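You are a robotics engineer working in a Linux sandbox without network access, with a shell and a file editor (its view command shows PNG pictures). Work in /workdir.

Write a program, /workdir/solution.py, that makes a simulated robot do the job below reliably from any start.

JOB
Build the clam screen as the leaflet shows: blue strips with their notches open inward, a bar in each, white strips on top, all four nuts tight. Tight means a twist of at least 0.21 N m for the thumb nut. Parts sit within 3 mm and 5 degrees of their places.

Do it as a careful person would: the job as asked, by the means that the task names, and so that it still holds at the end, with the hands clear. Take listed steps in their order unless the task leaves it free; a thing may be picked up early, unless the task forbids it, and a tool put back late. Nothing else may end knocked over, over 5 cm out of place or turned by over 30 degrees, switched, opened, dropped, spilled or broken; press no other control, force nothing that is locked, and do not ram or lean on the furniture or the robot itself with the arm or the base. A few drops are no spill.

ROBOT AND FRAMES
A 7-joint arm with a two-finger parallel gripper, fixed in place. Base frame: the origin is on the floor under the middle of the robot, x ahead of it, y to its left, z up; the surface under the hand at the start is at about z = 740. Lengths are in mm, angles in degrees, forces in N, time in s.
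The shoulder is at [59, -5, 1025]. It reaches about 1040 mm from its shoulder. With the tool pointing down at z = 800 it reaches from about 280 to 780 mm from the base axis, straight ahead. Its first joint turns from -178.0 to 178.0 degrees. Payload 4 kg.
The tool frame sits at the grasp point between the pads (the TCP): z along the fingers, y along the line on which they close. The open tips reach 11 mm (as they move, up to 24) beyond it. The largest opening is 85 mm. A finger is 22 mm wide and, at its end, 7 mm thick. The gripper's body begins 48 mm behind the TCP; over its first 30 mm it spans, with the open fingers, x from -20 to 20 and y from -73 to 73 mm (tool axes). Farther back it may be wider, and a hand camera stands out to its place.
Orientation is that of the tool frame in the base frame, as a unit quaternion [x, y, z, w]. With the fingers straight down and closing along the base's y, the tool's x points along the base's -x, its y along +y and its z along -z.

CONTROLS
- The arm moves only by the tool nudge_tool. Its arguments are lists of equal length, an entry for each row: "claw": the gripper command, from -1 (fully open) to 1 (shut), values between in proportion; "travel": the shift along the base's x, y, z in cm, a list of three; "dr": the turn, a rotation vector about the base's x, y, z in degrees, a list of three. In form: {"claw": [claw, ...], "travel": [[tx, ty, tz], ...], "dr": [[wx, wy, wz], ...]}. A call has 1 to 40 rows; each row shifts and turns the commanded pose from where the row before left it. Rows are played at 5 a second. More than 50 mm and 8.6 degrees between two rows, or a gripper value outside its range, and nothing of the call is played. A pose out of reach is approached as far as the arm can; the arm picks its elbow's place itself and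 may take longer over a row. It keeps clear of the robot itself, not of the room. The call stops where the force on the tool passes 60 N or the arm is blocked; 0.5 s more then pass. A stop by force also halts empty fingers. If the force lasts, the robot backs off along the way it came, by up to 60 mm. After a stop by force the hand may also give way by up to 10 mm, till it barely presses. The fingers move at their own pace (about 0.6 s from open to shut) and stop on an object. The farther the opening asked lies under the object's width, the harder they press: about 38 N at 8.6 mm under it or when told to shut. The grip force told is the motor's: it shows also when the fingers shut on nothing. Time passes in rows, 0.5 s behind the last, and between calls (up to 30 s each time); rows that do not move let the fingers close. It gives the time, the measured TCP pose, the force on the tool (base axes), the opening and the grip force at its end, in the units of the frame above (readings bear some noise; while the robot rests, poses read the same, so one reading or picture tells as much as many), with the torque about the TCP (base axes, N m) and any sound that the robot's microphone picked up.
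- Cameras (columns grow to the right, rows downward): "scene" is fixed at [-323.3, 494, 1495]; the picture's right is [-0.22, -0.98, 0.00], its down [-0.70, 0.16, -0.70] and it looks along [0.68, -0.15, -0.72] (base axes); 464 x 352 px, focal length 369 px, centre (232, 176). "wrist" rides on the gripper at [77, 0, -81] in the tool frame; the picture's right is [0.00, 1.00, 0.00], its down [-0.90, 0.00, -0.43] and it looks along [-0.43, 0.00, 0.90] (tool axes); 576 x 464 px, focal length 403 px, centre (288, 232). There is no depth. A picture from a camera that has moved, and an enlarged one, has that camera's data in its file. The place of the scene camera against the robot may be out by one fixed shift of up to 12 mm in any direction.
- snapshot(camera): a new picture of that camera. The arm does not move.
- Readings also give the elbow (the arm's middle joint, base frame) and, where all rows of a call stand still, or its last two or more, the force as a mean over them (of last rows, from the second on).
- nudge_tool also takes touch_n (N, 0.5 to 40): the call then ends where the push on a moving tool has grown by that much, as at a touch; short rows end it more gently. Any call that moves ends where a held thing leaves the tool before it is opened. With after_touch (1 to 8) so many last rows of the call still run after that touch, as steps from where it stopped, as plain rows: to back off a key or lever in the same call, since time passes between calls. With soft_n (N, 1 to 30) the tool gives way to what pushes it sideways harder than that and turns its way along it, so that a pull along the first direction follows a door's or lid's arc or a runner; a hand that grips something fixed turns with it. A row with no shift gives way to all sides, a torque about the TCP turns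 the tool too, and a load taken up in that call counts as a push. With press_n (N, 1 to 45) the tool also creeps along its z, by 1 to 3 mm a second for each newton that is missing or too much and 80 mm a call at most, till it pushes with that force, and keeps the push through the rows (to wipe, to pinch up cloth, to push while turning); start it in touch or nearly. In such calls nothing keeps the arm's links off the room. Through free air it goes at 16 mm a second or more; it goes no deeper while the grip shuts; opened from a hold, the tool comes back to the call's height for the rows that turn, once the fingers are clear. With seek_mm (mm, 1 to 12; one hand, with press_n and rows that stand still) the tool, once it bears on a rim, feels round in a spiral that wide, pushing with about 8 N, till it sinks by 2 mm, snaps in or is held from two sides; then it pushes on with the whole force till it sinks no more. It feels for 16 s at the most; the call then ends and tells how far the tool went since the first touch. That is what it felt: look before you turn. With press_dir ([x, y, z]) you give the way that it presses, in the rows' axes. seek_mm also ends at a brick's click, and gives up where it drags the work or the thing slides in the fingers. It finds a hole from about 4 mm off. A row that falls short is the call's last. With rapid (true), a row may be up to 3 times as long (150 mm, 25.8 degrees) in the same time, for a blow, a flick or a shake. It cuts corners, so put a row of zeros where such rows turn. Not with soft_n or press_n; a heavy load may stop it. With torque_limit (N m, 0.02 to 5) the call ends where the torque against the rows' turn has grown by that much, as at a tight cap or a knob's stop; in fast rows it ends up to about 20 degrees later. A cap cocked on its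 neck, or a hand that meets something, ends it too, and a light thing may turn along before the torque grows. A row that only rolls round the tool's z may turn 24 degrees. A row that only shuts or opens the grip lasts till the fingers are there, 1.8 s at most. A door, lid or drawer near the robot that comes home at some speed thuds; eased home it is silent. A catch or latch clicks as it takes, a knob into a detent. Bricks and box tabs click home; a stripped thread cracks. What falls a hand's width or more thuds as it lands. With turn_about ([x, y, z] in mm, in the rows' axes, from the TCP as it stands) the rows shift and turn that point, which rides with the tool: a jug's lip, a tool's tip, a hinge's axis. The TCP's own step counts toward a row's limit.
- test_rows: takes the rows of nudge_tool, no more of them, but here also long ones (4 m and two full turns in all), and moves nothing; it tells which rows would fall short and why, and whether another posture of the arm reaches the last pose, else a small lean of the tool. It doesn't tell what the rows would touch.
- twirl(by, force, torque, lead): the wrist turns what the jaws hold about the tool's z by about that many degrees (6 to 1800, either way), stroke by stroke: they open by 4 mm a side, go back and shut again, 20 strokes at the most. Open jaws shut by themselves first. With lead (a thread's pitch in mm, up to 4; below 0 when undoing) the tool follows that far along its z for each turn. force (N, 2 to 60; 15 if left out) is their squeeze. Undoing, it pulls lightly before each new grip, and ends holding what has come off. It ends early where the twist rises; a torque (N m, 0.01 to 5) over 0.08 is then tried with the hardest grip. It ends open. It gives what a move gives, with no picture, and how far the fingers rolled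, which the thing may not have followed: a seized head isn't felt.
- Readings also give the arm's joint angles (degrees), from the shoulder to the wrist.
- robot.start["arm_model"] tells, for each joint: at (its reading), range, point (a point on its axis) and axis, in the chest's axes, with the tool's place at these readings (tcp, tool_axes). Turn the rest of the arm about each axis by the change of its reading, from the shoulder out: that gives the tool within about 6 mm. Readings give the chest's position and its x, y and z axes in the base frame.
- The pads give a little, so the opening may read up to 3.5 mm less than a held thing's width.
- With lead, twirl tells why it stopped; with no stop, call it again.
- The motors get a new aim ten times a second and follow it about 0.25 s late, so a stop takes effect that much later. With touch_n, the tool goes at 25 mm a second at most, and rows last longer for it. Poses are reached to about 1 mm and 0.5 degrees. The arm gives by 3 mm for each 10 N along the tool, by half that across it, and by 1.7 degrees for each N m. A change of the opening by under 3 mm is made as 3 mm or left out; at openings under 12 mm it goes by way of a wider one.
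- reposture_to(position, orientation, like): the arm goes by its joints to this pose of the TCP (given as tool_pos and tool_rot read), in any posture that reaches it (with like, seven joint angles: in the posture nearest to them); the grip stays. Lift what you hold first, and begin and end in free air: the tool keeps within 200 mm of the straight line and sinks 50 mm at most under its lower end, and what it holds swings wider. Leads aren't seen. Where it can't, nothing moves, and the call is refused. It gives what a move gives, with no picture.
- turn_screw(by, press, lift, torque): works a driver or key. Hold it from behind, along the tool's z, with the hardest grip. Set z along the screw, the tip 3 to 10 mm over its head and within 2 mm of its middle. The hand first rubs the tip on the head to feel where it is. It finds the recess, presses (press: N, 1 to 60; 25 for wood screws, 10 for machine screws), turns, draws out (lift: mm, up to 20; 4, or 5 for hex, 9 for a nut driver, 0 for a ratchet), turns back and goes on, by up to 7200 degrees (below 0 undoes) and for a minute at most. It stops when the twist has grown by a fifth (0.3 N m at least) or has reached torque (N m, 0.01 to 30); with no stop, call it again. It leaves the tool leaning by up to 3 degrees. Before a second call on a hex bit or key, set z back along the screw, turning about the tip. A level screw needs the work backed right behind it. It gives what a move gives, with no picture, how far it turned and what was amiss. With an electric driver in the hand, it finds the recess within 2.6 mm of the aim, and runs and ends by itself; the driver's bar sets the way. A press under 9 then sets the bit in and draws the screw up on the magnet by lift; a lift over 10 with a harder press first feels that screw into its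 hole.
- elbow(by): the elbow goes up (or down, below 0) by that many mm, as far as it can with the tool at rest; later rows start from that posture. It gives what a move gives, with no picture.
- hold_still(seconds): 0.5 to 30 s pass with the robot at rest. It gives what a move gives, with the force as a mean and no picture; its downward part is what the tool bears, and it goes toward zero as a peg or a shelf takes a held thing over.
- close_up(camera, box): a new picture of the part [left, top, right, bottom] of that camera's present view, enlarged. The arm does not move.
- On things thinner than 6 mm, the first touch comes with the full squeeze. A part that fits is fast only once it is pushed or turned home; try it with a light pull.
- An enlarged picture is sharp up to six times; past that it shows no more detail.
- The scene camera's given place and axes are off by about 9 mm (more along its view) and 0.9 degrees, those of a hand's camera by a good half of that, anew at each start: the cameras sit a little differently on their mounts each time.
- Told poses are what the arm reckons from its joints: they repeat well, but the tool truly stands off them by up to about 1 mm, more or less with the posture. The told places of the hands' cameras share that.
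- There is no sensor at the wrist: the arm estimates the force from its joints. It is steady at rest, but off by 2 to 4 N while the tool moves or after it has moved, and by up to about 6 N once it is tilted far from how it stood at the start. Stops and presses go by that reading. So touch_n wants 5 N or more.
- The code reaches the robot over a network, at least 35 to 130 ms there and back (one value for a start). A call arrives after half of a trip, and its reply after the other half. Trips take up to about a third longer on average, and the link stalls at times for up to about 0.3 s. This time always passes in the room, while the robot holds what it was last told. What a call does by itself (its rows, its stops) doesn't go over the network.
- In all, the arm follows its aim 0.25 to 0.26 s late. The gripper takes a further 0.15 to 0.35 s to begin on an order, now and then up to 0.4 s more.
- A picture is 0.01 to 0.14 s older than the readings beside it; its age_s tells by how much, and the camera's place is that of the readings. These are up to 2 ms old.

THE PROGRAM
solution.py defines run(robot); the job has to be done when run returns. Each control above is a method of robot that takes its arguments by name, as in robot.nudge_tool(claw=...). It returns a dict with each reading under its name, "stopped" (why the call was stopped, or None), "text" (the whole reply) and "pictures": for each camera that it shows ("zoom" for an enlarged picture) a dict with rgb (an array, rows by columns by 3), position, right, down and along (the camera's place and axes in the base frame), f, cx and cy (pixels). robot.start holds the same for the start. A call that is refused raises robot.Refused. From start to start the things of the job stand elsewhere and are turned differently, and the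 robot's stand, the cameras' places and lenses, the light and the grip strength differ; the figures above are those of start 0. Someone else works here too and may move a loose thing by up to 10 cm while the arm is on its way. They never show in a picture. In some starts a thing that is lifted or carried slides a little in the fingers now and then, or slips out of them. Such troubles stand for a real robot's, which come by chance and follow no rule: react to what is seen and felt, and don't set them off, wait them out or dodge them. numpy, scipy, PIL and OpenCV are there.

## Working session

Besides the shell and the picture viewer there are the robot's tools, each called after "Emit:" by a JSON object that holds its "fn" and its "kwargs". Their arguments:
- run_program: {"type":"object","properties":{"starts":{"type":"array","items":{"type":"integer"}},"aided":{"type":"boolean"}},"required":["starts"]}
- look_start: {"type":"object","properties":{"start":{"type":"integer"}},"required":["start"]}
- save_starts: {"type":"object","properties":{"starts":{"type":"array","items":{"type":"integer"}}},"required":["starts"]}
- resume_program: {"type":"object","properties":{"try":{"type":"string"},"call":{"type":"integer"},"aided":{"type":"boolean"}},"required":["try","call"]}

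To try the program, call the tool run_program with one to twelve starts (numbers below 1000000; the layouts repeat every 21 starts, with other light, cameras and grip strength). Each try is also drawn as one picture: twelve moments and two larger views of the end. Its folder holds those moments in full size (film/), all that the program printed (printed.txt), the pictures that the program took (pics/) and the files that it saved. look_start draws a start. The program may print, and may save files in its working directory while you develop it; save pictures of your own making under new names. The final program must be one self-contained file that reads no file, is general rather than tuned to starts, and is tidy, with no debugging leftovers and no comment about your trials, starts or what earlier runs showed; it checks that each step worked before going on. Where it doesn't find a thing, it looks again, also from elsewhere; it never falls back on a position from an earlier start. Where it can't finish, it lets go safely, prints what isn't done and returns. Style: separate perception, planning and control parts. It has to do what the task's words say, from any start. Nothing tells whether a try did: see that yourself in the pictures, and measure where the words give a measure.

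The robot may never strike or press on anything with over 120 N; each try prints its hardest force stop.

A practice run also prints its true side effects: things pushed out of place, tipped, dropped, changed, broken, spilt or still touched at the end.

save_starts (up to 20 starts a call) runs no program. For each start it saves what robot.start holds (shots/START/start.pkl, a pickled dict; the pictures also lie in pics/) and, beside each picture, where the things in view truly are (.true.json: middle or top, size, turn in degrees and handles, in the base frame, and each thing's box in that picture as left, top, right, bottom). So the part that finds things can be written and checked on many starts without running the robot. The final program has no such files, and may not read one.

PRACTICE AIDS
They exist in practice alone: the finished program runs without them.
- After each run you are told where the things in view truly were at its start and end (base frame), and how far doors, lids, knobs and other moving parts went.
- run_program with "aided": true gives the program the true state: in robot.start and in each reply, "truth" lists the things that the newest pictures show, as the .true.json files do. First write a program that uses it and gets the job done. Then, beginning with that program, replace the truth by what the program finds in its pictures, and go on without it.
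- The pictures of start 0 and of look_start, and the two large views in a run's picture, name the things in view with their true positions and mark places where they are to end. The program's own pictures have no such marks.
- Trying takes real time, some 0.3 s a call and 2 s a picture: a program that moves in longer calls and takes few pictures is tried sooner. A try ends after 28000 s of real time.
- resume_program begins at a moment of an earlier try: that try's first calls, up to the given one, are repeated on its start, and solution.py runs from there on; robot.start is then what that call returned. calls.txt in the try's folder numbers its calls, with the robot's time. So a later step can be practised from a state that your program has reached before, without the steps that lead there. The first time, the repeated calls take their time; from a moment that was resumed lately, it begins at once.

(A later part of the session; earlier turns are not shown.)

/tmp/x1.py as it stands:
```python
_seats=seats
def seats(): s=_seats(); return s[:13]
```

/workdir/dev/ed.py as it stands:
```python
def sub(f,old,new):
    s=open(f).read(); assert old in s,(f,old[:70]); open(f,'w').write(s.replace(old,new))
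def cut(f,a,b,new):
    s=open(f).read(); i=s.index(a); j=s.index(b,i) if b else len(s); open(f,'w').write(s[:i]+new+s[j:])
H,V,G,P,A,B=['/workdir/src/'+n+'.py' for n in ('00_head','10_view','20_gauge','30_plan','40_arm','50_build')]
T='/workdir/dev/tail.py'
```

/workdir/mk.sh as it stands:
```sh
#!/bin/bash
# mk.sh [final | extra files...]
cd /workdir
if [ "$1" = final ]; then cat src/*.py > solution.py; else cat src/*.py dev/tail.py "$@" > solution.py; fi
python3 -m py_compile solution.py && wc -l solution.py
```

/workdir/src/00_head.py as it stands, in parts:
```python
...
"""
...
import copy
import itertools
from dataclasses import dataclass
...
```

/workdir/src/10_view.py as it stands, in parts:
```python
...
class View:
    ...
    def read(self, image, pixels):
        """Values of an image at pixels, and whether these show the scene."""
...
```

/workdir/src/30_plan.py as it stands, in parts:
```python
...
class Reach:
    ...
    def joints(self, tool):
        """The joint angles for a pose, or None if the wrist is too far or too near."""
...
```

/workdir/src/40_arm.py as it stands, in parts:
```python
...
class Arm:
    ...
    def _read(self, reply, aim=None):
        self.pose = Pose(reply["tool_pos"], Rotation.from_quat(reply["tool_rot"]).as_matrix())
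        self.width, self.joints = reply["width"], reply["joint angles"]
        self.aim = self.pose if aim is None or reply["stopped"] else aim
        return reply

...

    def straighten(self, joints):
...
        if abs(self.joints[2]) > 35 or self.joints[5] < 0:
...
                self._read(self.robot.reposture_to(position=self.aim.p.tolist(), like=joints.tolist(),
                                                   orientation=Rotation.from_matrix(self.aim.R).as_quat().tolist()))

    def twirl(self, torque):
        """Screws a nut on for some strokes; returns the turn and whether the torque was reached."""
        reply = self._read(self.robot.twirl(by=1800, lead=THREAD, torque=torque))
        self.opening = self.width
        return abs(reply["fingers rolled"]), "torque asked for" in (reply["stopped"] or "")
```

Emit:
{"fn": "run_program", "kwargs": {"starts": [0,7,19,15]}}

```text
start 0: the program ran to its end; ended at 8 s after 3 calls; force stops 0; side effects: none; picture: runs/012_start0/film.png
truly, at the start (base frame, mm): screen frame middle [434.0, 371.0, 769.0], turned -48.0 degrees; steel bar middle [112.0, 705.0, 750.0], turned -34.0 degrees; steel bar middle [135.0, 685.0, 750.0], turned -34.0 degrees; steel bar middle [161.0, 669.0, 750.0], turned -34.0 degrees; steel bar middle [187.0, 656.0, 750.0], turned -34.0 degrees; steel bar middle [213.0, 639.0, 750.0], turned -34.0 degrees; steel bar middle [236.0, 620.0, 750.0], turned -34.0 degrees; steel bar middle [259.0, 601.0, 750.0], turned -34.0 degrees; steel bar middle [285.0, 585.0, 750.0], turned -34.0 degrees; notched strip middle [618.0, 240.0, 748.0], turned 43.0 degrees; clamp strip middle [831.0, 216.0, 745.0], turned -130.0 degrees; notched strip middle [660.0,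 154.0, 748.0], turned 51.0 degrees; clamp strip middle [760.0, -23.0, 745.0], turned 24.0 degrees; thumb nut middle [297.0, 253.0, 748.0], turned -73.0 degrees; thumb nut middle [352.0, 211.0, 748.0], turned 87.0 degrees; thumb nut middle [147.0, 496.0, 748.0], turned -32.0 degrees
truly, at the end (base frame, mm): screen frame middle [434.0, 371.0, 769.0], turned -48.0 degrees; steel bar middle [112.0, 705.0, 750.0], turned -34.0 degrees; steel bar middle [135.0, 685.0, 750.0], turned -34.0 degrees; steel bar middle [161.0, 669.0, 750.0], turned -34.0 degrees; steel bar middle [187.0, 656.0, 750.0], turned -34.0 degrees; steel bar middle [213.0, 639.0, 750.0], turned -34.0 degrees; steel bar middle [236.0, 620.0, 750.0], turned -34.0 degrees; steel bar middle [259.0, 601.0, 750.0], turned -34.0 degrees; steel bar middle [285.0, 585.0, 750.0], turned -34.0 degrees; notched strip middle [618.0, 240.0, 748.0], turned 43.0 degrees; clamp strip middle [831.0, 216.0, 745.0], turned -130.0 degrees; notched strip middle [660.0, 154.0, 748.0], turned 51.0 degrees; clamp strip middle [760.0, -23.0, 745.0], turned 24.0 degrees; thumb nut middle [297.0, 253.0, 748.0], turned -73.0 degrees; thumb nut middle [352.0, 211.0, 748.0], turned 87.0 degrees; thumb nut middle [147.0, 496.0, 748.0], turned -32.0 degrees
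Not finished: it found no way there; nothing moved. Still to fit: blue, blue, bar, bar, bar, bar, bar, bar, bar, bar, white, white, nut.
troubles: 0

start 7: the program ran to its end; ended at 10 s after 3 calls; force stops 0; side effects: none; picture: runs/012_start7/film.png
truly, at the start (base frame, mm): screen frame middle [450.0, 149.0, 769.0], turned -87.0 degrees; steel bar middle [521.0, 592.0, 750.0], turned -83.0 degrees; steel bar middle [522.0, 562.0, 750.0], turned -83.0 degrees; steel bar middle [526.0, 532.0, 750.0], turned -83.0 degrees; steel bar middle [534.0, 503.0, 750.0], turned -83.0 degrees; steel bar middle [538.0, 473.0, 750.0], turned -83.0 degrees; steel bar middle [538.0, 443.0, 750.0], turned -83.0 degrees; steel bar middle [539.0, 413.0, 750.0], turned -83.0 degrees; steel bar middle [545.0, 383.0, 750.0], turned -83.0 degrees; notched strip middle [455.0, -75.0, 748.0], turned 1.0 degrees; clamp strip middle [428.0, -175.0, 745.0], turned 1.0 degrees; notched strip middle [452.0, -124.0, 748.0], turned 0.0 degrees; clamp strip middle [559.0, -356.0, 745.0], turned 20.0 degrees; thumb nut middle [390.0, 403.0, 748.0], turned 152.0 degrees; thumb nut middle [264.0, -97.0, 748.0], turned -2.0 degrees; thumb nut middle [336.0, 389.0, 748.0], turned -99.0 degrees
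truly, at the end (base frame, mm): screen frame middle [450.0, 149.0, 769.0], turned -87.0 degrees; steel bar middle [521.0, 592.0, 750.0], turned -83.0 degrees; steel bar middle [522.0, 562.0, 750.0], turned -83.0 degrees; steel bar middle [526.0, 532.0, 750.0], turned -83.0 degrees; steel bar middle [534.0, 503.0, 750.0], turned -83.0 degrees; steel bar middle [538.0, 473.0, 750.0], turned -83.0 degrees; steel bar middle [538.0, 443.0, 750.0], turned -83.0 degrees; steel bar middle [539.0, 413.0, 750.0], turned -83.0 degrees; steel bar middle [545.0, 383.0, 750.0], turned -83.0 degrees; notched strip middle [455.0, -75.0, 748.0], turned 1.0 degrees; clamp strip middle [428.0, -175.0, 745.0], turned 1.0 degrees; notched strip middle [452.0, -124.0, 748.0], turned 0.0 degrees; clamp strip middle [559.0, -356.0, 745.0], turned 20.0 degrees; thumb nut middle [390.0, 403.0, 748.0], turned 152.0 degrees; thumb nut middle [336.0, 389.0, 748.0], turned -99.0 degrees; thumb nut middle [300.0, 9.0, 748.0], turned 91.0 degrees
Not finished: it found no way there; nothing moved. Still to fit: blue, blue, bar, bar, bar, bar, bar, bar, bar, bar, white, white, nut.
troubles: 0

start 19: the program ran to its end; ended at 8 s after 3 calls; force stops 0; side effects: none; picture: runs/012_start19/film.png
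truly, at the start (base frame, mm): screen frame middle [374.0, 489.0, 769.0], turned -135.0 degrees; steel bar middle [94.0, 765.0, 750.0], turned -34.0 degrees; steel bar middle [118.0, 746.0, 750.0], turned -34.0 degrees; steel bar middle [143.0, 730.0, 750.0], turned -34.0 degrees; steel bar middle [170.0, 716.0, 750.0], turned -34.0 degrees; steel bar middle [195.0, 699.0, 750.0], turned -34.0 degrees; steel bar middle [218.0, 680.0, 750.0], turned -34.0 degrees; steel bar middle [241.0, 661.0, 750.0], turned -34.0 degrees; steel bar middle [267.0, 645.0, 750.0], turned -34.0 degrees; notched strip middle [547.0, 215.0, 748.0], turned 45.0 degrees; clamp strip middle [628.0, 156.0, 745.0], turned 40.0 degrees; notched strip middle [591.0, 194.0, 748.0], turned 44.0 degrees; clamp strip middle [763.0, 93.0, 745.0], turned 11.0 degrees; thumb nut middle [493.0, 312.0, 748.0], turned 141.0 degrees; thumb nut middle [309.0, 231.0, 748.0], turned 70.0 degrees; thumb nut middle [435.0, 182.0, 748.0], turned 75.0 degrees
truly, at the end (base frame, mm): screen frame middle [374.0, 489.0, 769.0], turned -135.0 degrees; steel bar middle [94.0, 765.0, 750.0], turned -34.0 degrees; steel bar middle [118.0, 746.0, 750.0], turned -34.0 degrees; steel bar middle [143.0, 730.0, 750.0], turned -34.0 degrees; steel bar middle [170.0, 716.0, 750.0], turned -34.0 degrees; steel bar middle [195.0, 699.0, 750.0], turned -34.0 degrees; steel bar middle [218.0, 680.0, 750.0], turned -34.0 degrees; steel bar middle [241.0, 661.0, 750.0], turned -34.0 degrees; steel bar middle [267.0, 645.0, 750.0], turned -34.0 degrees; notched strip middle [547.0, 215.0, 748.0], turned 45.0 degrees; clamp strip middle [628.0, 156.0, 745.0], turned 40.0 degrees; notched strip middle [591.0, 194.0, 748.0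], turned 44.0 degrees; clamp strip middle [763.0, 93.0, 745.0], turned 11.0 degrees; thumb nut middle [493.0, 312.0, 748.0], turned 141.0 degrees; thumb nut middle [309.0, 231.0, 748.0], turned 70.0 degrees; thumb nut middle [435.0, 182.0, 748.0], turned 75.0 degrees
Not finished: it found no way there; nothing moved. Still to fit: blue, blue, bar, bar, bar, bar, bar, bar, bar, bar, white, white, nut.
troubles: 0

start 15: the program ran to its end; ended at 9 s after 3 calls; force stops 0; side effects: none; picture: runs/012_start15/film.png
truly, at the start (base frame, mm): screen frame middle [452.0, 359.0, 769.0], turned -46.0 degrees; steel bar middle [235.0, 764.0, 750.0], turned -50.0 degrees; steel bar middle [252.0, 739.0, 750.0], turned -50.0 degrees; steel bar middle [272.0, 716.0, 750.0], turned -50.0 degrees; steel bar middle [294.0, 696.0, 750.0], turned -50.0 degrees; steel bar middle [313.0, 673.0, 750.0], turned -50.0 degrees; steel bar middle [330.0, 648.0, 750.0], turned -50.0 degrees; steel bar middle [347.0, 623.0, 750.0], turned -50.0 degrees; steel bar middle [368.0, 601.0, 750.0], turned -50.0 degrees; notched strip middle [614.0, 212.0, 748.0], turned 43.0 degrees; clamp strip middle [641.0, 99.0, 745.0], turned 47.0 degrees; notched strip middle [624.0, 154.0, 748.0], turned 43.0 degrees; clamp strip middle [751.0, 44.0, 745.0], turned -157.0 degrees; thumb nut middle [284.0, 330.0, 748.0], turned 95.0 degrees; thumb nut middle [242.0, 458.0, 748.0], turned 173.0 degrees; thumb nut middle [219.0, 355.0, 748.0], turned -56.0 degrees
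truly, at the end (base frame, mm): screen frame middle [452.0, 359.0, 769.0], turned -46.0 degrees; steel bar middle [235.0, 764.0, 750.0], turned -50.0 degrees; steel bar middle [252.0, 739.0, 750.0], turned -50.0 degrees; steel bar middle [272.0, 716.0, 750.0], turned -50.0 degrees; steel bar middle [294.0, 696.0, 750.0], turned -50.0 degrees; steel bar middle [313.0, 673.0, 750.0], turned -50.0 degrees; steel bar middle [330.0, 648.0, 750.0], turned -50.0 degrees; steel bar middle [347.0, 623.0, 750.0], turned -50.0 degrees; steel bar middle [368.0, 601.0, 750.0], turned -50.0 degrees; notched strip middle [614.0, 212.0, 748.0], turned 43.0 degrees; clamp strip middle [641.0, 99.0, 745.0], turned 47.0 degrees; notched strip middle [624.0, 154.0, 748.0], turned 43.0 degrees; clamp strip middle [751.0, 44.0, 745.0], turned -157.0 degrees; thumb nut middle [284.0, 330.0, 748.0], turned 95.0 degrees; thumb nut middle [242.0, 458.0, 748.0], turned 173.0 degrees; thumb nut middle [219.0, 355.0, 748.0], turned -56.0 degrees
Not finished: it found no way there; nothing moved. Still to fit: blue, blue, bar, bar, bar, bar, bar, bar, bar, bar, white, white, nut.
troubles: 0
```

```bash
cd /workdir && cut -c1-220 runs/012_start0/log.txt && python3 - <<'EOF'
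exec(open('/workdir/dev/ed.py').read())
cut(A,"    def straighten(","    def twirl(",'''    def straighten(self, joints):
        """Takes this posture again if the elbow has wandered aside and the robot finds a way."""
        if abs(self.joints[2]) > 35 or self.joints[5] < 0:
            with contextlib.suppress(self.robot.Refused):
                self._read(self.robot.reposture_to(position=self.aim.p.tolist(), like=joints.tolist(),
                                                   orientation=Rotation.from_matrix(self.aim.R).as_quat().tolist()))

''')
sub(H,"import copy\n","import contextlib\nimport copy\n")
EOF
./mk.sh /tmp/x1.py
```

```text
    0.0 c0    > get_bearings
    0.0 c0     > survey 0
    5.7 c1      . nudge 22  [1.2, 557.2, 1291.2] F [-0.9, 1.1, 1.0] w 85.2 q [68, 17, -45, 55, 20, 79, -10]   
    5.7 c2      REFUSED reposture_to it found no way there; nothing moved
    5.7 c2      > withdraw
    7.9 c3       . nudge 8  [10.9, 467.4, 1070.5] F [-0.3, 2.8, 0.9] w 85.2 q [71, 27, -42, 74, 18, 86, -15]   
    7.9 c3      cpu 0.364308608
1603 solution.py
```

Emit:
{"fn": "run_program", "kwargs": {"starts": [0,7,19,15]}}

```text
start 0: the program ran to its end; ended at 400 s after 229 calls; force stops 0; side effects: none; picture: runs/013_start0/film.png
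truly, at the start (base frame, mm): screen frame middle [434.0, 371.0, 769.0], turned -48.0 degrees; steel bar middle [112.0, 705.0, 750.0], turned -34.0 degrees; steel bar middle [135.0, 685.0, 750.0], turned -34.0 degrees; steel bar middle [161.0, 669.0, 750.0], turned -34.0 degrees; steel bar middle [187.0, 656.0, 750.0], turned -34.0 degrees; steel bar middle [213.0, 639.0, 750.0], turned -34.0 degrees; steel bar middle [236.0, 620.0, 750.0], turned -34.0 degrees; steel bar middle [259.0, 601.0, 750.0], turned -34.0 degrees; steel bar middle [285.0, 585.0, 750.0], turned -34.0 degrees; notched strip middle [618.0, 240.0, 748.0], turned 43.0 degrees; clamp strip middle [831.0, 216.0, 745.0], turned -130.0 degrees; notched strip middle [660.0, 154.0, 748.0], turned 51.0 degrees; clamp strip middle [760.0, -23.0, 745.0], turned 24.0 degrees; thumb nut middle [297.0, 253.0, 748.0], turned -73.0 degrees; thumb nut middle [352.0, 211.0, 748.0], turned 87.0 degrees; thumb nut middle [147.0, 496.0, 748.0], turned -32.0 degrees
truly, at the end (base frame, mm): screen frame middle [422.0, 323.0, 769.0], turned -47.0 degrees; steel bar middle [116.0, 702.0, 750.0], turned -34.0 degrees; steel bar middle [139.0, 683.0, 750.0], turned -34.0 degrees; steel bar middle [265.0, 553.0, 753.0], turned -22.0 degrees; steel bar middle [411.0, 335.0, 770.0], turned -47.0 degrees; steel bar middle [433.0, 312.0, 770.0], turned -47.0 degrees; steel bar middle [454.0, 290.0, 770.0], turned -47.0 degrees; steel bar middle [475.0, 267.0, 770.0], turned -47.0 degrees; steel bar middle [496.0, 244.0, 770.0], turned -47.0 degrees; notched strip middle [360.0, 265.0, 768.0], turned 133.0 degrees; clamp strip middle [831.0, 216.0, 745.0], turned -130.0 degrees; notched strip middle [484.0, 382.0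, 768.0], turned -47.0 degrees; clamp strip middle [760.0, -23.0, 745.0], turned 24.0 degrees; thumb nut middle [297.0, 253.0, 748.0], turned -73.0 degrees; thumb nut middle [352.0, 211.0, 748.0], turned 87.0 degrees; thumb nut middle [147.0, 496.0, 748.0], turned -32.0 degrees
Not finished: the bar didn't drop into its notches. Still to fit: bar, bar, bar, bar, white, white, nut.
troubles: 12

start 7: the program ran to its end; ended at 161 s after 93 calls; force stops 0; side effects: none; picture: runs/013_start7/film.png
truly, at the start (base frame, mm): screen frame middle [450.0, 149.0, 769.0], turned -87.0 degrees; steel bar middle [521.0, 592.0, 750.0], turned -83.0 degrees; steel bar middle [522.0, 562.0, 750.0], turned -83.0 degrees; steel bar middle [526.0, 532.0, 750.0], turned -83.0 degrees; steel bar middle [534.0, 503.0, 750.0], turned -83.0 degrees; steel bar middle [538.0, 473.0, 750.0], turned -83.0 degrees; steel bar middle [538.0, 443.0, 750.0], turned -83.0 degrees; steel bar middle [539.0, 413.0, 750.0], turned -83.0 degrees; steel bar middle [545.0, 383.0, 750.0], turned -83.0 degrees; notched strip middle [455.0, -75.0, 748.0], turned 1.0 degrees; clamp strip middle [428.0, -175.0, 745.0], turned 1.0 degrees; notched strip middle [452.0, -124.0, 748.0], turned 0.0 degrees; clamp strip middle [559.0, -356.0, 745.0], turned 20.0 degrees; thumb nut middle [390.0, 403.0, 748.0], turned 152.0 degrees; thumb nut middle [264.0, -97.0, 748.0], turned -2.0 degrees; thumb nut middle [336.0, 389.0, 748.0], turned -99.0 degrees
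truly, at the end (base frame, mm): screen frame middle [572.0, 240.0, 777.0], turned -122.0 degrees; steel bar middle [521.0, 592.0, 750.0], turned -83.0 degrees; steel bar middle [522.0, 562.0, 750.0], turned -83.0 degrees; steel bar middle [526.0, 532.0, 750.0], turned -83.0 degrees; steel bar middle [534.0, 503.0, 750.0], turned -83.0 degrees; steel bar middle [538.0, 473.0, 750.0], turned -83.0 degrees; steel bar middle [538.0, 443.0, 750.0], turned -83.0 degrees; steel bar middle [539.0, 413.0, 750.0], turned -83.0 degrees; steel bar middle [545.0, 383.0, 750.0], turned -83.0 degrees; notched strip middle [497.0, -275.0, 748.0], turned 14.0 degrees; clamp strip middle [428.0, -175.0, 745.0], turned 1.0 degrees; notched strip middle [452.0, -124.0, 748.0], turned 0.0 degrees; clamp strip middle [559.0, -356.0, 745.0], turned 20.0 degrees; thumb nut middle [390.0, 403.0, 748.0], turned 152.0 degrees; thumb nut middle [264.0, -97.0, 748.0], turned -2.0 degrees; thumb nut middle [336.0, 389.0, 748.0], turned -99.0 degrees
Not finished: there is no place to look from. Still to fit: blue, blue, bar, bar, bar, bar, bar, bar, bar, bar, white, white, nut.
troubles: 14

start 19: the program ran to its end; ended at 695 s after 287 calls; force stops 0; side effects: none; picture: runs/013_start19/film.png
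truly, at the start (base frame, mm): screen frame middle [374.0, 489.0, 769.0], turned -135.0 degrees; steel bar middle [94.0, 765.0, 750.0], turned -34.0 degrees; steel bar middle [118.0, 746.0, 750.0], turned -34.0 degrees; steel bar middle [143.0, 730.0, 750.0], turned -34.0 degrees; steel bar middle [170.0, 716.0, 750.0], turned -34.0 degrees; steel bar middle [195.0, 699.0, 750.0], turned -34.0 degrees; steel bar middle [218.0, 680.0, 750.0], turned -34.0 degrees; steel bar middle [241.0, 661.0, 750.0], turned -34.0 degrees; steel bar middle [267.0, 645.0, 750.0], turned -34.0 degrees; notched strip middle [547.0, 215.0, 748.0], turned 45.0 degrees; clamp strip middle [628.0, 156.0, 745.0], turned 40.0 degrees; notched strip middle [591.0, 194.0, 748.0], turned 44.0 degrees; clamp strip middle [763.0, 93.0, 745.0], turned 11.0 degrees; thumb nut middle [493.0, 312.0, 748.0], turned 141.0 degrees; thumb nut middle [309.0, 231.0, 748.0], turned 70.0 degrees; thumb nut middle [435.0, 182.0, 748.0], turned 75.0 degrees
truly, at the end (base frame, mm): screen frame middle [342.0, 468.0, 769.0], turned -133.0 degrees; steel bar middle [374.0, 502.0, 770.0], turned 47.0 degrees; steel bar middle [353.0, 480.0, 770.0], turned 47.0 degrees; steel bar middle [332.0, 457.0, 770.0], turned 47.0 degrees; steel bar middle [311.0, 435.0, 770.0], turned 47.0 degrees; steel bar middle [290.0, 412.0, 770.0], turned 47.0 degrees; steel bar middle [269.0, 389.0, 770.0], turned 47.0 degrees; clamp strip middle [281.0, 525.0, 780.0], turned 47.0 degrees; notched strip middle [405.0, 410.0, 768.0], turned -133.0 degrees; clamp strip middle [405.0, 410.0, 780.0], turned 47.0 degrees; thumb nut middle [378.0, 630.0, 794.0], turned 170.0 degrees; thumb nut middle [309.0, 231.0, 748.0], turned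 70.0 degrees; thumb nut middle [435.0, 182.0, 748.0], turned 75.0 degrees; thumb nut middle [460.0, 357.0, 748.0], turned -154.0 degrees; bar rack middle [183.0, 705.0, 746.0], turned -35.0 degrees
troubles: 3

start 15: the program ran to its end; ended at 378 s after 215 calls; force stops 0; side effects: none; picture: runs/013_start15/film.png
truly, at the start (base frame, mm): screen frame middle [452.0, 359.0, 769.0], turned -46.0 degrees; steel bar middle [235.0, 764.0, 750.0], turned -50.0 degrees; steel bar middle [252.0, 739.0, 750.0], turned -50.0 degrees; steel bar middle [272.0, 716.0, 750.0], turned -50.0 degrees; steel bar middle [294.0, 696.0, 750.0], turned -50.0 degrees; steel bar middle [313.0, 673.0, 750.0], turned -50.0 degrees; steel bar middle [330.0, 648.0, 750.0], turned -50.0 degrees; steel bar middle [347.0, 623.0, 750.0], turned -50.0 degrees; steel bar middle [368.0, 601.0, 750.0], turned -50.0 degrees; notched strip middle [614.0, 212.0, 748.0], turned 43.0 degrees; clamp strip middle [641.0, 99.0, 745.0], turned 47.0 degrees; notched strip middle [624.0, 154.0, 748.0], turned 43.0 degrees; clamp strip middle [751.0, 44.0, 745.0], turned -157.0 degrees; thumb nut middle [284.0, 330.0, 748.0], turned 95.0 degrees; thumb nut middle [242.0, 458.0, 748.0], turned 173.0 degrees; thumb nut middle [219.0, 355.0, 748.0], turned -56.0 degrees
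truly, at the end (base frame, mm): screen frame middle [452.0, 359.0, 769.0], turned -46.0 degrees; steel bar middle [235.0, 764.0, 750.0], turned -50.0 degrees; steel bar middle [252.0, 739.0, 750.0], turned -50.0 degrees; steel bar middle [318.0, 612.0, 756.0], turned -24.0 degrees; steel bar middle [441.0, 370.0, 770.0], turned -46.0 degrees; steel bar middle [462.0, 348.0, 770.0], turned -46.0 degrees; steel bar middle [484.0, 326.0, 770.0], turned -46.0 degrees; steel bar middle [505.0, 303.0, 770.0], turned -46.0 degrees; steel bar middle [527.0, 281.0, 770.0], turned -46.0 degrees; notched strip middle [390.0, 300.0, 768.0], turned 134.0 degrees; clamp strip middle [642.0, 99.0, 745.0], turned 47.0 degrees; notched strip middle [513.0, 419.0, 768.0], turned -46.0 degrees; clamp strip middle [751.0, 44.0, 745.0], turned -157.0 degrees; thumb nut middle [284.0, 330.0, 748.0], turned 95.0 degrees; thumb nut middle [242.0, 458.0, 748.0], turned 173.0 degrees; thumb nut middle [219.0, 355.0, 748.0], turned -56.0 degrees
Not finished: the bar didn't drop into its notches. Still to fit: bar, bar, bar, bar, white, white, nut.
troubles: 9
```

```bash
cd /workdir; cat > dev/tr.sh <<'EOF'
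#!/bin/bash
# tr.sh run [before] [after] [max] : log lines around troubles
grep -m ${4:-3} -B${2:-8} -A${3:-2} '!! TROUBLE' /workdir/runs/$1*/log.txt | sed -e 's/  */ /g' -e 's/ 0\. 0\. *\]/]/g' -e "s/{'touch_n': \([0-9.]*\)}/T\1/" -e 's/stopped in row \([0-9]*\): the force on the tool changed.*/TOUCH\1/' | cut -c1-${W:-190}
EOF
chmod +x dev/tr.sh; for r in 013_start0 013_start7 013_start19 013_start15; do echo "== $r"; grep -E 'TROUBLE|REFUSED' runs/$r/log.txt | sed -e 's/  */ /g' | cut -c1-150; done; dev/tr.sh 013_start7 22 3 2
```

```text
== 013_start0
 5.7 c2 REFUSED reposture_to it found no way there; nothing moved
 137.0 c74 !! TROUBLE seat_strip pic26 the strip binds on the studs
 140.2 c77 !! TROUBLE frame pic27 the frame is not where it was
 161.2 c84 !! TROUBLE spot_frame pic30 can't find the frame
 171.8 c91 !! TROUBLE seat_strip pic32 the strip didn't pass over both studs
 320.7 c175 !! TROUBLE inspect pic55 the bar part doesn't lie in its place
 342.4 c188 !! TROUBLE seat_bar pic58 the bar didn't drop into its notches
 349.9 c194 !! TROUBLE seat_bar pic59 the bar didn't drop into its notches
 359.1 c201 !! TROUBLE seat_bar pic60 the bar didn't drop into its notches
 368.2 c208 !! TROUBLE seat_bar pic61 the bar didn't drop into its notches
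 375.6 c214 !! TROUBLE seat_bar pic62 the bar didn't drop into its notches
 381.5 c219 !! TROUBLE seat_bar pic63 the bar didn't drop into its notches
 389.1 c225 !! TROUBLE seat_bar pic64 the bar didn't drop into its notches
== 013_start7
 7.5 c2 REFUSED reposture_to it found no way there; nothing moved
 41.1 c26 REFUSED reposture_to it found no way there; nothing moved
 108.7 c55 !! TROUBLE seat_strip pic21 the strip binds on the studs
 122.9 c66 !! TROUBLE seat_strip pic23 the strip binds on the studs
 126.0 c69 !! TROUBLE frame pic24 the frame is not where it was
 132.7 c75 !! TROUBLE spot_frame pic27 can't find the frame
 136.4 c77 !! TROUBLE frame pic28 the frame is not where it was
 136.4 c77 !! TROUBLE spot_frame pic28 there is no place to look from
 139.4 c80 !! TROUBLE frame pic29 the frame is not where it was
 139.4 c80 !! TROUBLE spot_frame pic29 there is no place to look from
 142.2 c83 !! TROUBLE frame pic30 the frame is not where it was
 142.2 c83 !! TROUBLE spot_frame pic30 there is no place to look from
 144.8 c86 !! TROUBLE frame pic31 the frame is not where it was
 144.8 c86 !! TROUBLE spot_frame pic31 there is no place to look from
 147.4 c89 !! TROUBLE frame pic32 the frame is not where it was
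 147.4 c89 !! TROUBLE spot_frame pic32 there is no place to look from
== 013_start19
 5.7 c2 REFUSED reposture_to it found no way there; nothing moved
 357.0 c199 !! TROUBLE pick pic59 the fingers met something beside the bar
 374.3 c205 !! TROUBLE pick pic61 the fingers met something beside the bar
 465.6 c253 !! TROUBLE seat_strip pic74 the strip didn't pass over both studs
== 013_start15
 6.3 c2 REFUSED reposture_to it found no way there; nothing moved
 124.8 c62 !! TROUBLE pick pic25 the fingers met something beside the blue
 292.1 c158 !! TROUBLE inspect pic51 the bar part doesn't lie in its place
 313.6 c171 !! TROUBLE seat_bar pic54 the bar didn't drop into its notches
 323.1 c178 !! TROUBLE seat_bar pic55 the bar didn't drop into its notches
 332.6 c185 !! TROUBLE seat_bar pic56 the bar didn't drop into its notches
 342.1 c192 !! TROUBLE seat_bar pic57 the bar didn't drop into its notches
 351.5 c199 !! TROUBLE seat_bar pic58 the bar didn't drop into its notches
 357.7 c204 !! TROUBLE seat_bar pic59 the bar didn't drop into its notches
 367.2 c211 !! TROUBLE seat_bar pic60 the bar didn't drop into its notches
 95.6 c46 . nudge 1 [526.2, -71.9, 764.6] F [0.3, -2.1, 2.0] w 22.0 q [-1, 44, 12, 101, -14, 36, 22] 
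 97.1 c47 . nudge 5 [526.0, -71.9, 788.9] F [1.0, -0.5, -0.5] w 22.0 q [0, 41, 13, 101, -14, 40, 21] 
 97.1 c47 > line_up
 101.3 c48 . nudge 18 [406.1, 244.5, 834.1] F [0.4, 0.0, 0.6] w 22.0 q [28, 32, -10, 108, 8, 40, 50] 
 101.3 c49 = part pic20 [408.02 173.63 807.2 92.3 -1.31 0.05]
 101.3 c49 = gauge_held pic20 None
 101.3 c49 grip [71.44 -0.91 24.97] [ 0.15 -0.95 -0.05]
 101.3 c49 = frame pic20 [447.55 148.91 740. 92.8]
 101.3 c49 > seat_strip
 101.3 c49 > hover 61.50
 103.1 c50 . nudge 6 [359.7, 216.1, 826.3] F [0.7, -1.7, 1.3] w 22.0 q [29, 28, -10, 118, 9, 35, 48] 
 104.8 c51 . nudge 6 T8.0 [360.3, 216.3, 815.5] F [0.4, -1.1, 1.5] w 22.0 q [29, 30, -9, 118, 10, 33, 47] 
 104.8 c51 = lower_held pic20 50.46
 104.8 c52 = part pic21 [362.72 145.02 790.5 92.66 -0.08 0.04]
 104.8 c52 = gauge_held pic21 None
 104.8 c52 grip [71.47 -0.94 24.71] [ 0.24 -0.9 -0.08]
 106.4 c53 . nudge 8 T11 [360.7, 216.3, 806.2] F [1.2, -1.6, 3.0] w 22.0 q [29, 31, -9, 119, 10, 31, 47] TOUCH5
 106.4 c53 = lower_held pic21 41.48
 107.5 c54 . nudge 6 T11 [360.8, 216.3, 806.2] F [1.4, -1.2, 1.6] w 22.0 q [30, 31, -9, 119, 10, 31, 47] TOUCH3
 107.5 c54 = lower_held pic21 41.38
 108.7 c55 . nudge 6 T11 [360.6, 216.3, 806.2] F [1.1, -1.0, 1.9] w 22.0 q [30, 31, -9, 119, 10, 31, 46] TOUCH3
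 108.7 c55 = lower_held pic21 41.38
 108.7 c55 !! TROUBLE seat_strip pic21 the strip binds on the studs
 108.7 c55 > recover the strip binds on the studs
 110.0 c56 . nudge 4 [359.9, 216.4, 845.1] F [-0.7, -0.2, -0.2] w 22.0 q [28, 26, -11, 117, 9, 38, 48] 
 110.0 c56 > fetch_and_seat blue[ 0. 85. 20. 0.]w1
 110.0 c56 > line_up
 111.6 c57 . nudge 5 [403.8, 243.0, 834.2] F [0.3, -1.0, 0.7] w 22.0 q [28, 32, -10, 108, 10, 41, 48] 
 111.6 c58 = part pic22 [406.09 171.95 807.59 92.52 -1.04 0.04]
 111.6 c58 = gauge_held pic22 None
 111.6 c58 grip [71.72 -0.93 24.96] [ 0.41 -1.83 -0.08]
 111.6 c58 = frame pic22 [447.97 149.18 740. 92.84]
 111.6 c58 > seat_strip
 111.6 c58 > hover 61.50
 113.4 c59 . nudge 6 [360.3, 216.2, 825.8] F [0.2, -1.0, 1.4] w 22.0 q [30, 29, -10, 117, 11, 36, 46] 
 114.9 c60 . nudge 5 [360.3, 216.6, 826.3] F [0.9, -1.2, 1.4] w 22.0 q [30, 29, -10, 117, 11, 36, 46] 
 116.5 c61 . nudge 5 [360.4, 217.1, 826.3] F [-0.5, -0.2, 2.4] w 22.0 q [30, 29, -10, 117, 11, 36, 46] 
 118.2 c62 . nudge 6 T8.0 [359.7, 216.6, 815.0] F [1.5, -0.3, 0.5] w 22.0 q [29, 30, -10, 118, 11, 33, 46] 
 118.2 c62 = lower_held pic22 50.29
 118.2 c63 = part pic23 [362.52 145.02 789.69 92.91 -0.32 0.08]
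 118.2 c63 = gauge_held pic23 None
 118.2 c63 grip [71.68 -0.92 24.75] [ 0.51 -1.68 -0.15]
 120.5 c64 . nudge 8 T11 [360.9, 215.9, 791.9] F [0.4, -0.3, 3.5] w 22.0 q [31, 33, -8, 119, 13, 30, 44] TOUCH8
 120.5 c64 = lower_held pic23 26.88
 121.7 c65 . nudge 3 T11 [360.8, 215.9, 791.9] F [0.7, -0.8, 2.7] w 22.0 q [31, 33, -8, 119, 13, 30, 44] TOUCH3
 121.7 c65 = lower_held pic23 28.09
 122.9 c66 . nudge 3 T11 [360.7, 215.8, 791.9] F [0.8, -0.9, 2.7] w 22.0 q [31, 33, -8, 119, 13, 30, 44] TOUCH3
 122.9 c66 = lower_held pic23 27.99
 122.9 c66 !! TROUBLE seat_strip pic23 the strip binds on the studs
 122.9 c66 > recover the strip binds on the studs
 124.4 c67 . nudge 5 [360.4, 216.9, 845.6] F [-0.9, 1.1, -5.4] w 22.3 q [28, 27, -12, 116, 10, 40, 47] 
 124.4 c67 > fetch_and_seat blue[ 0. 85. 20. 0.]w1
```

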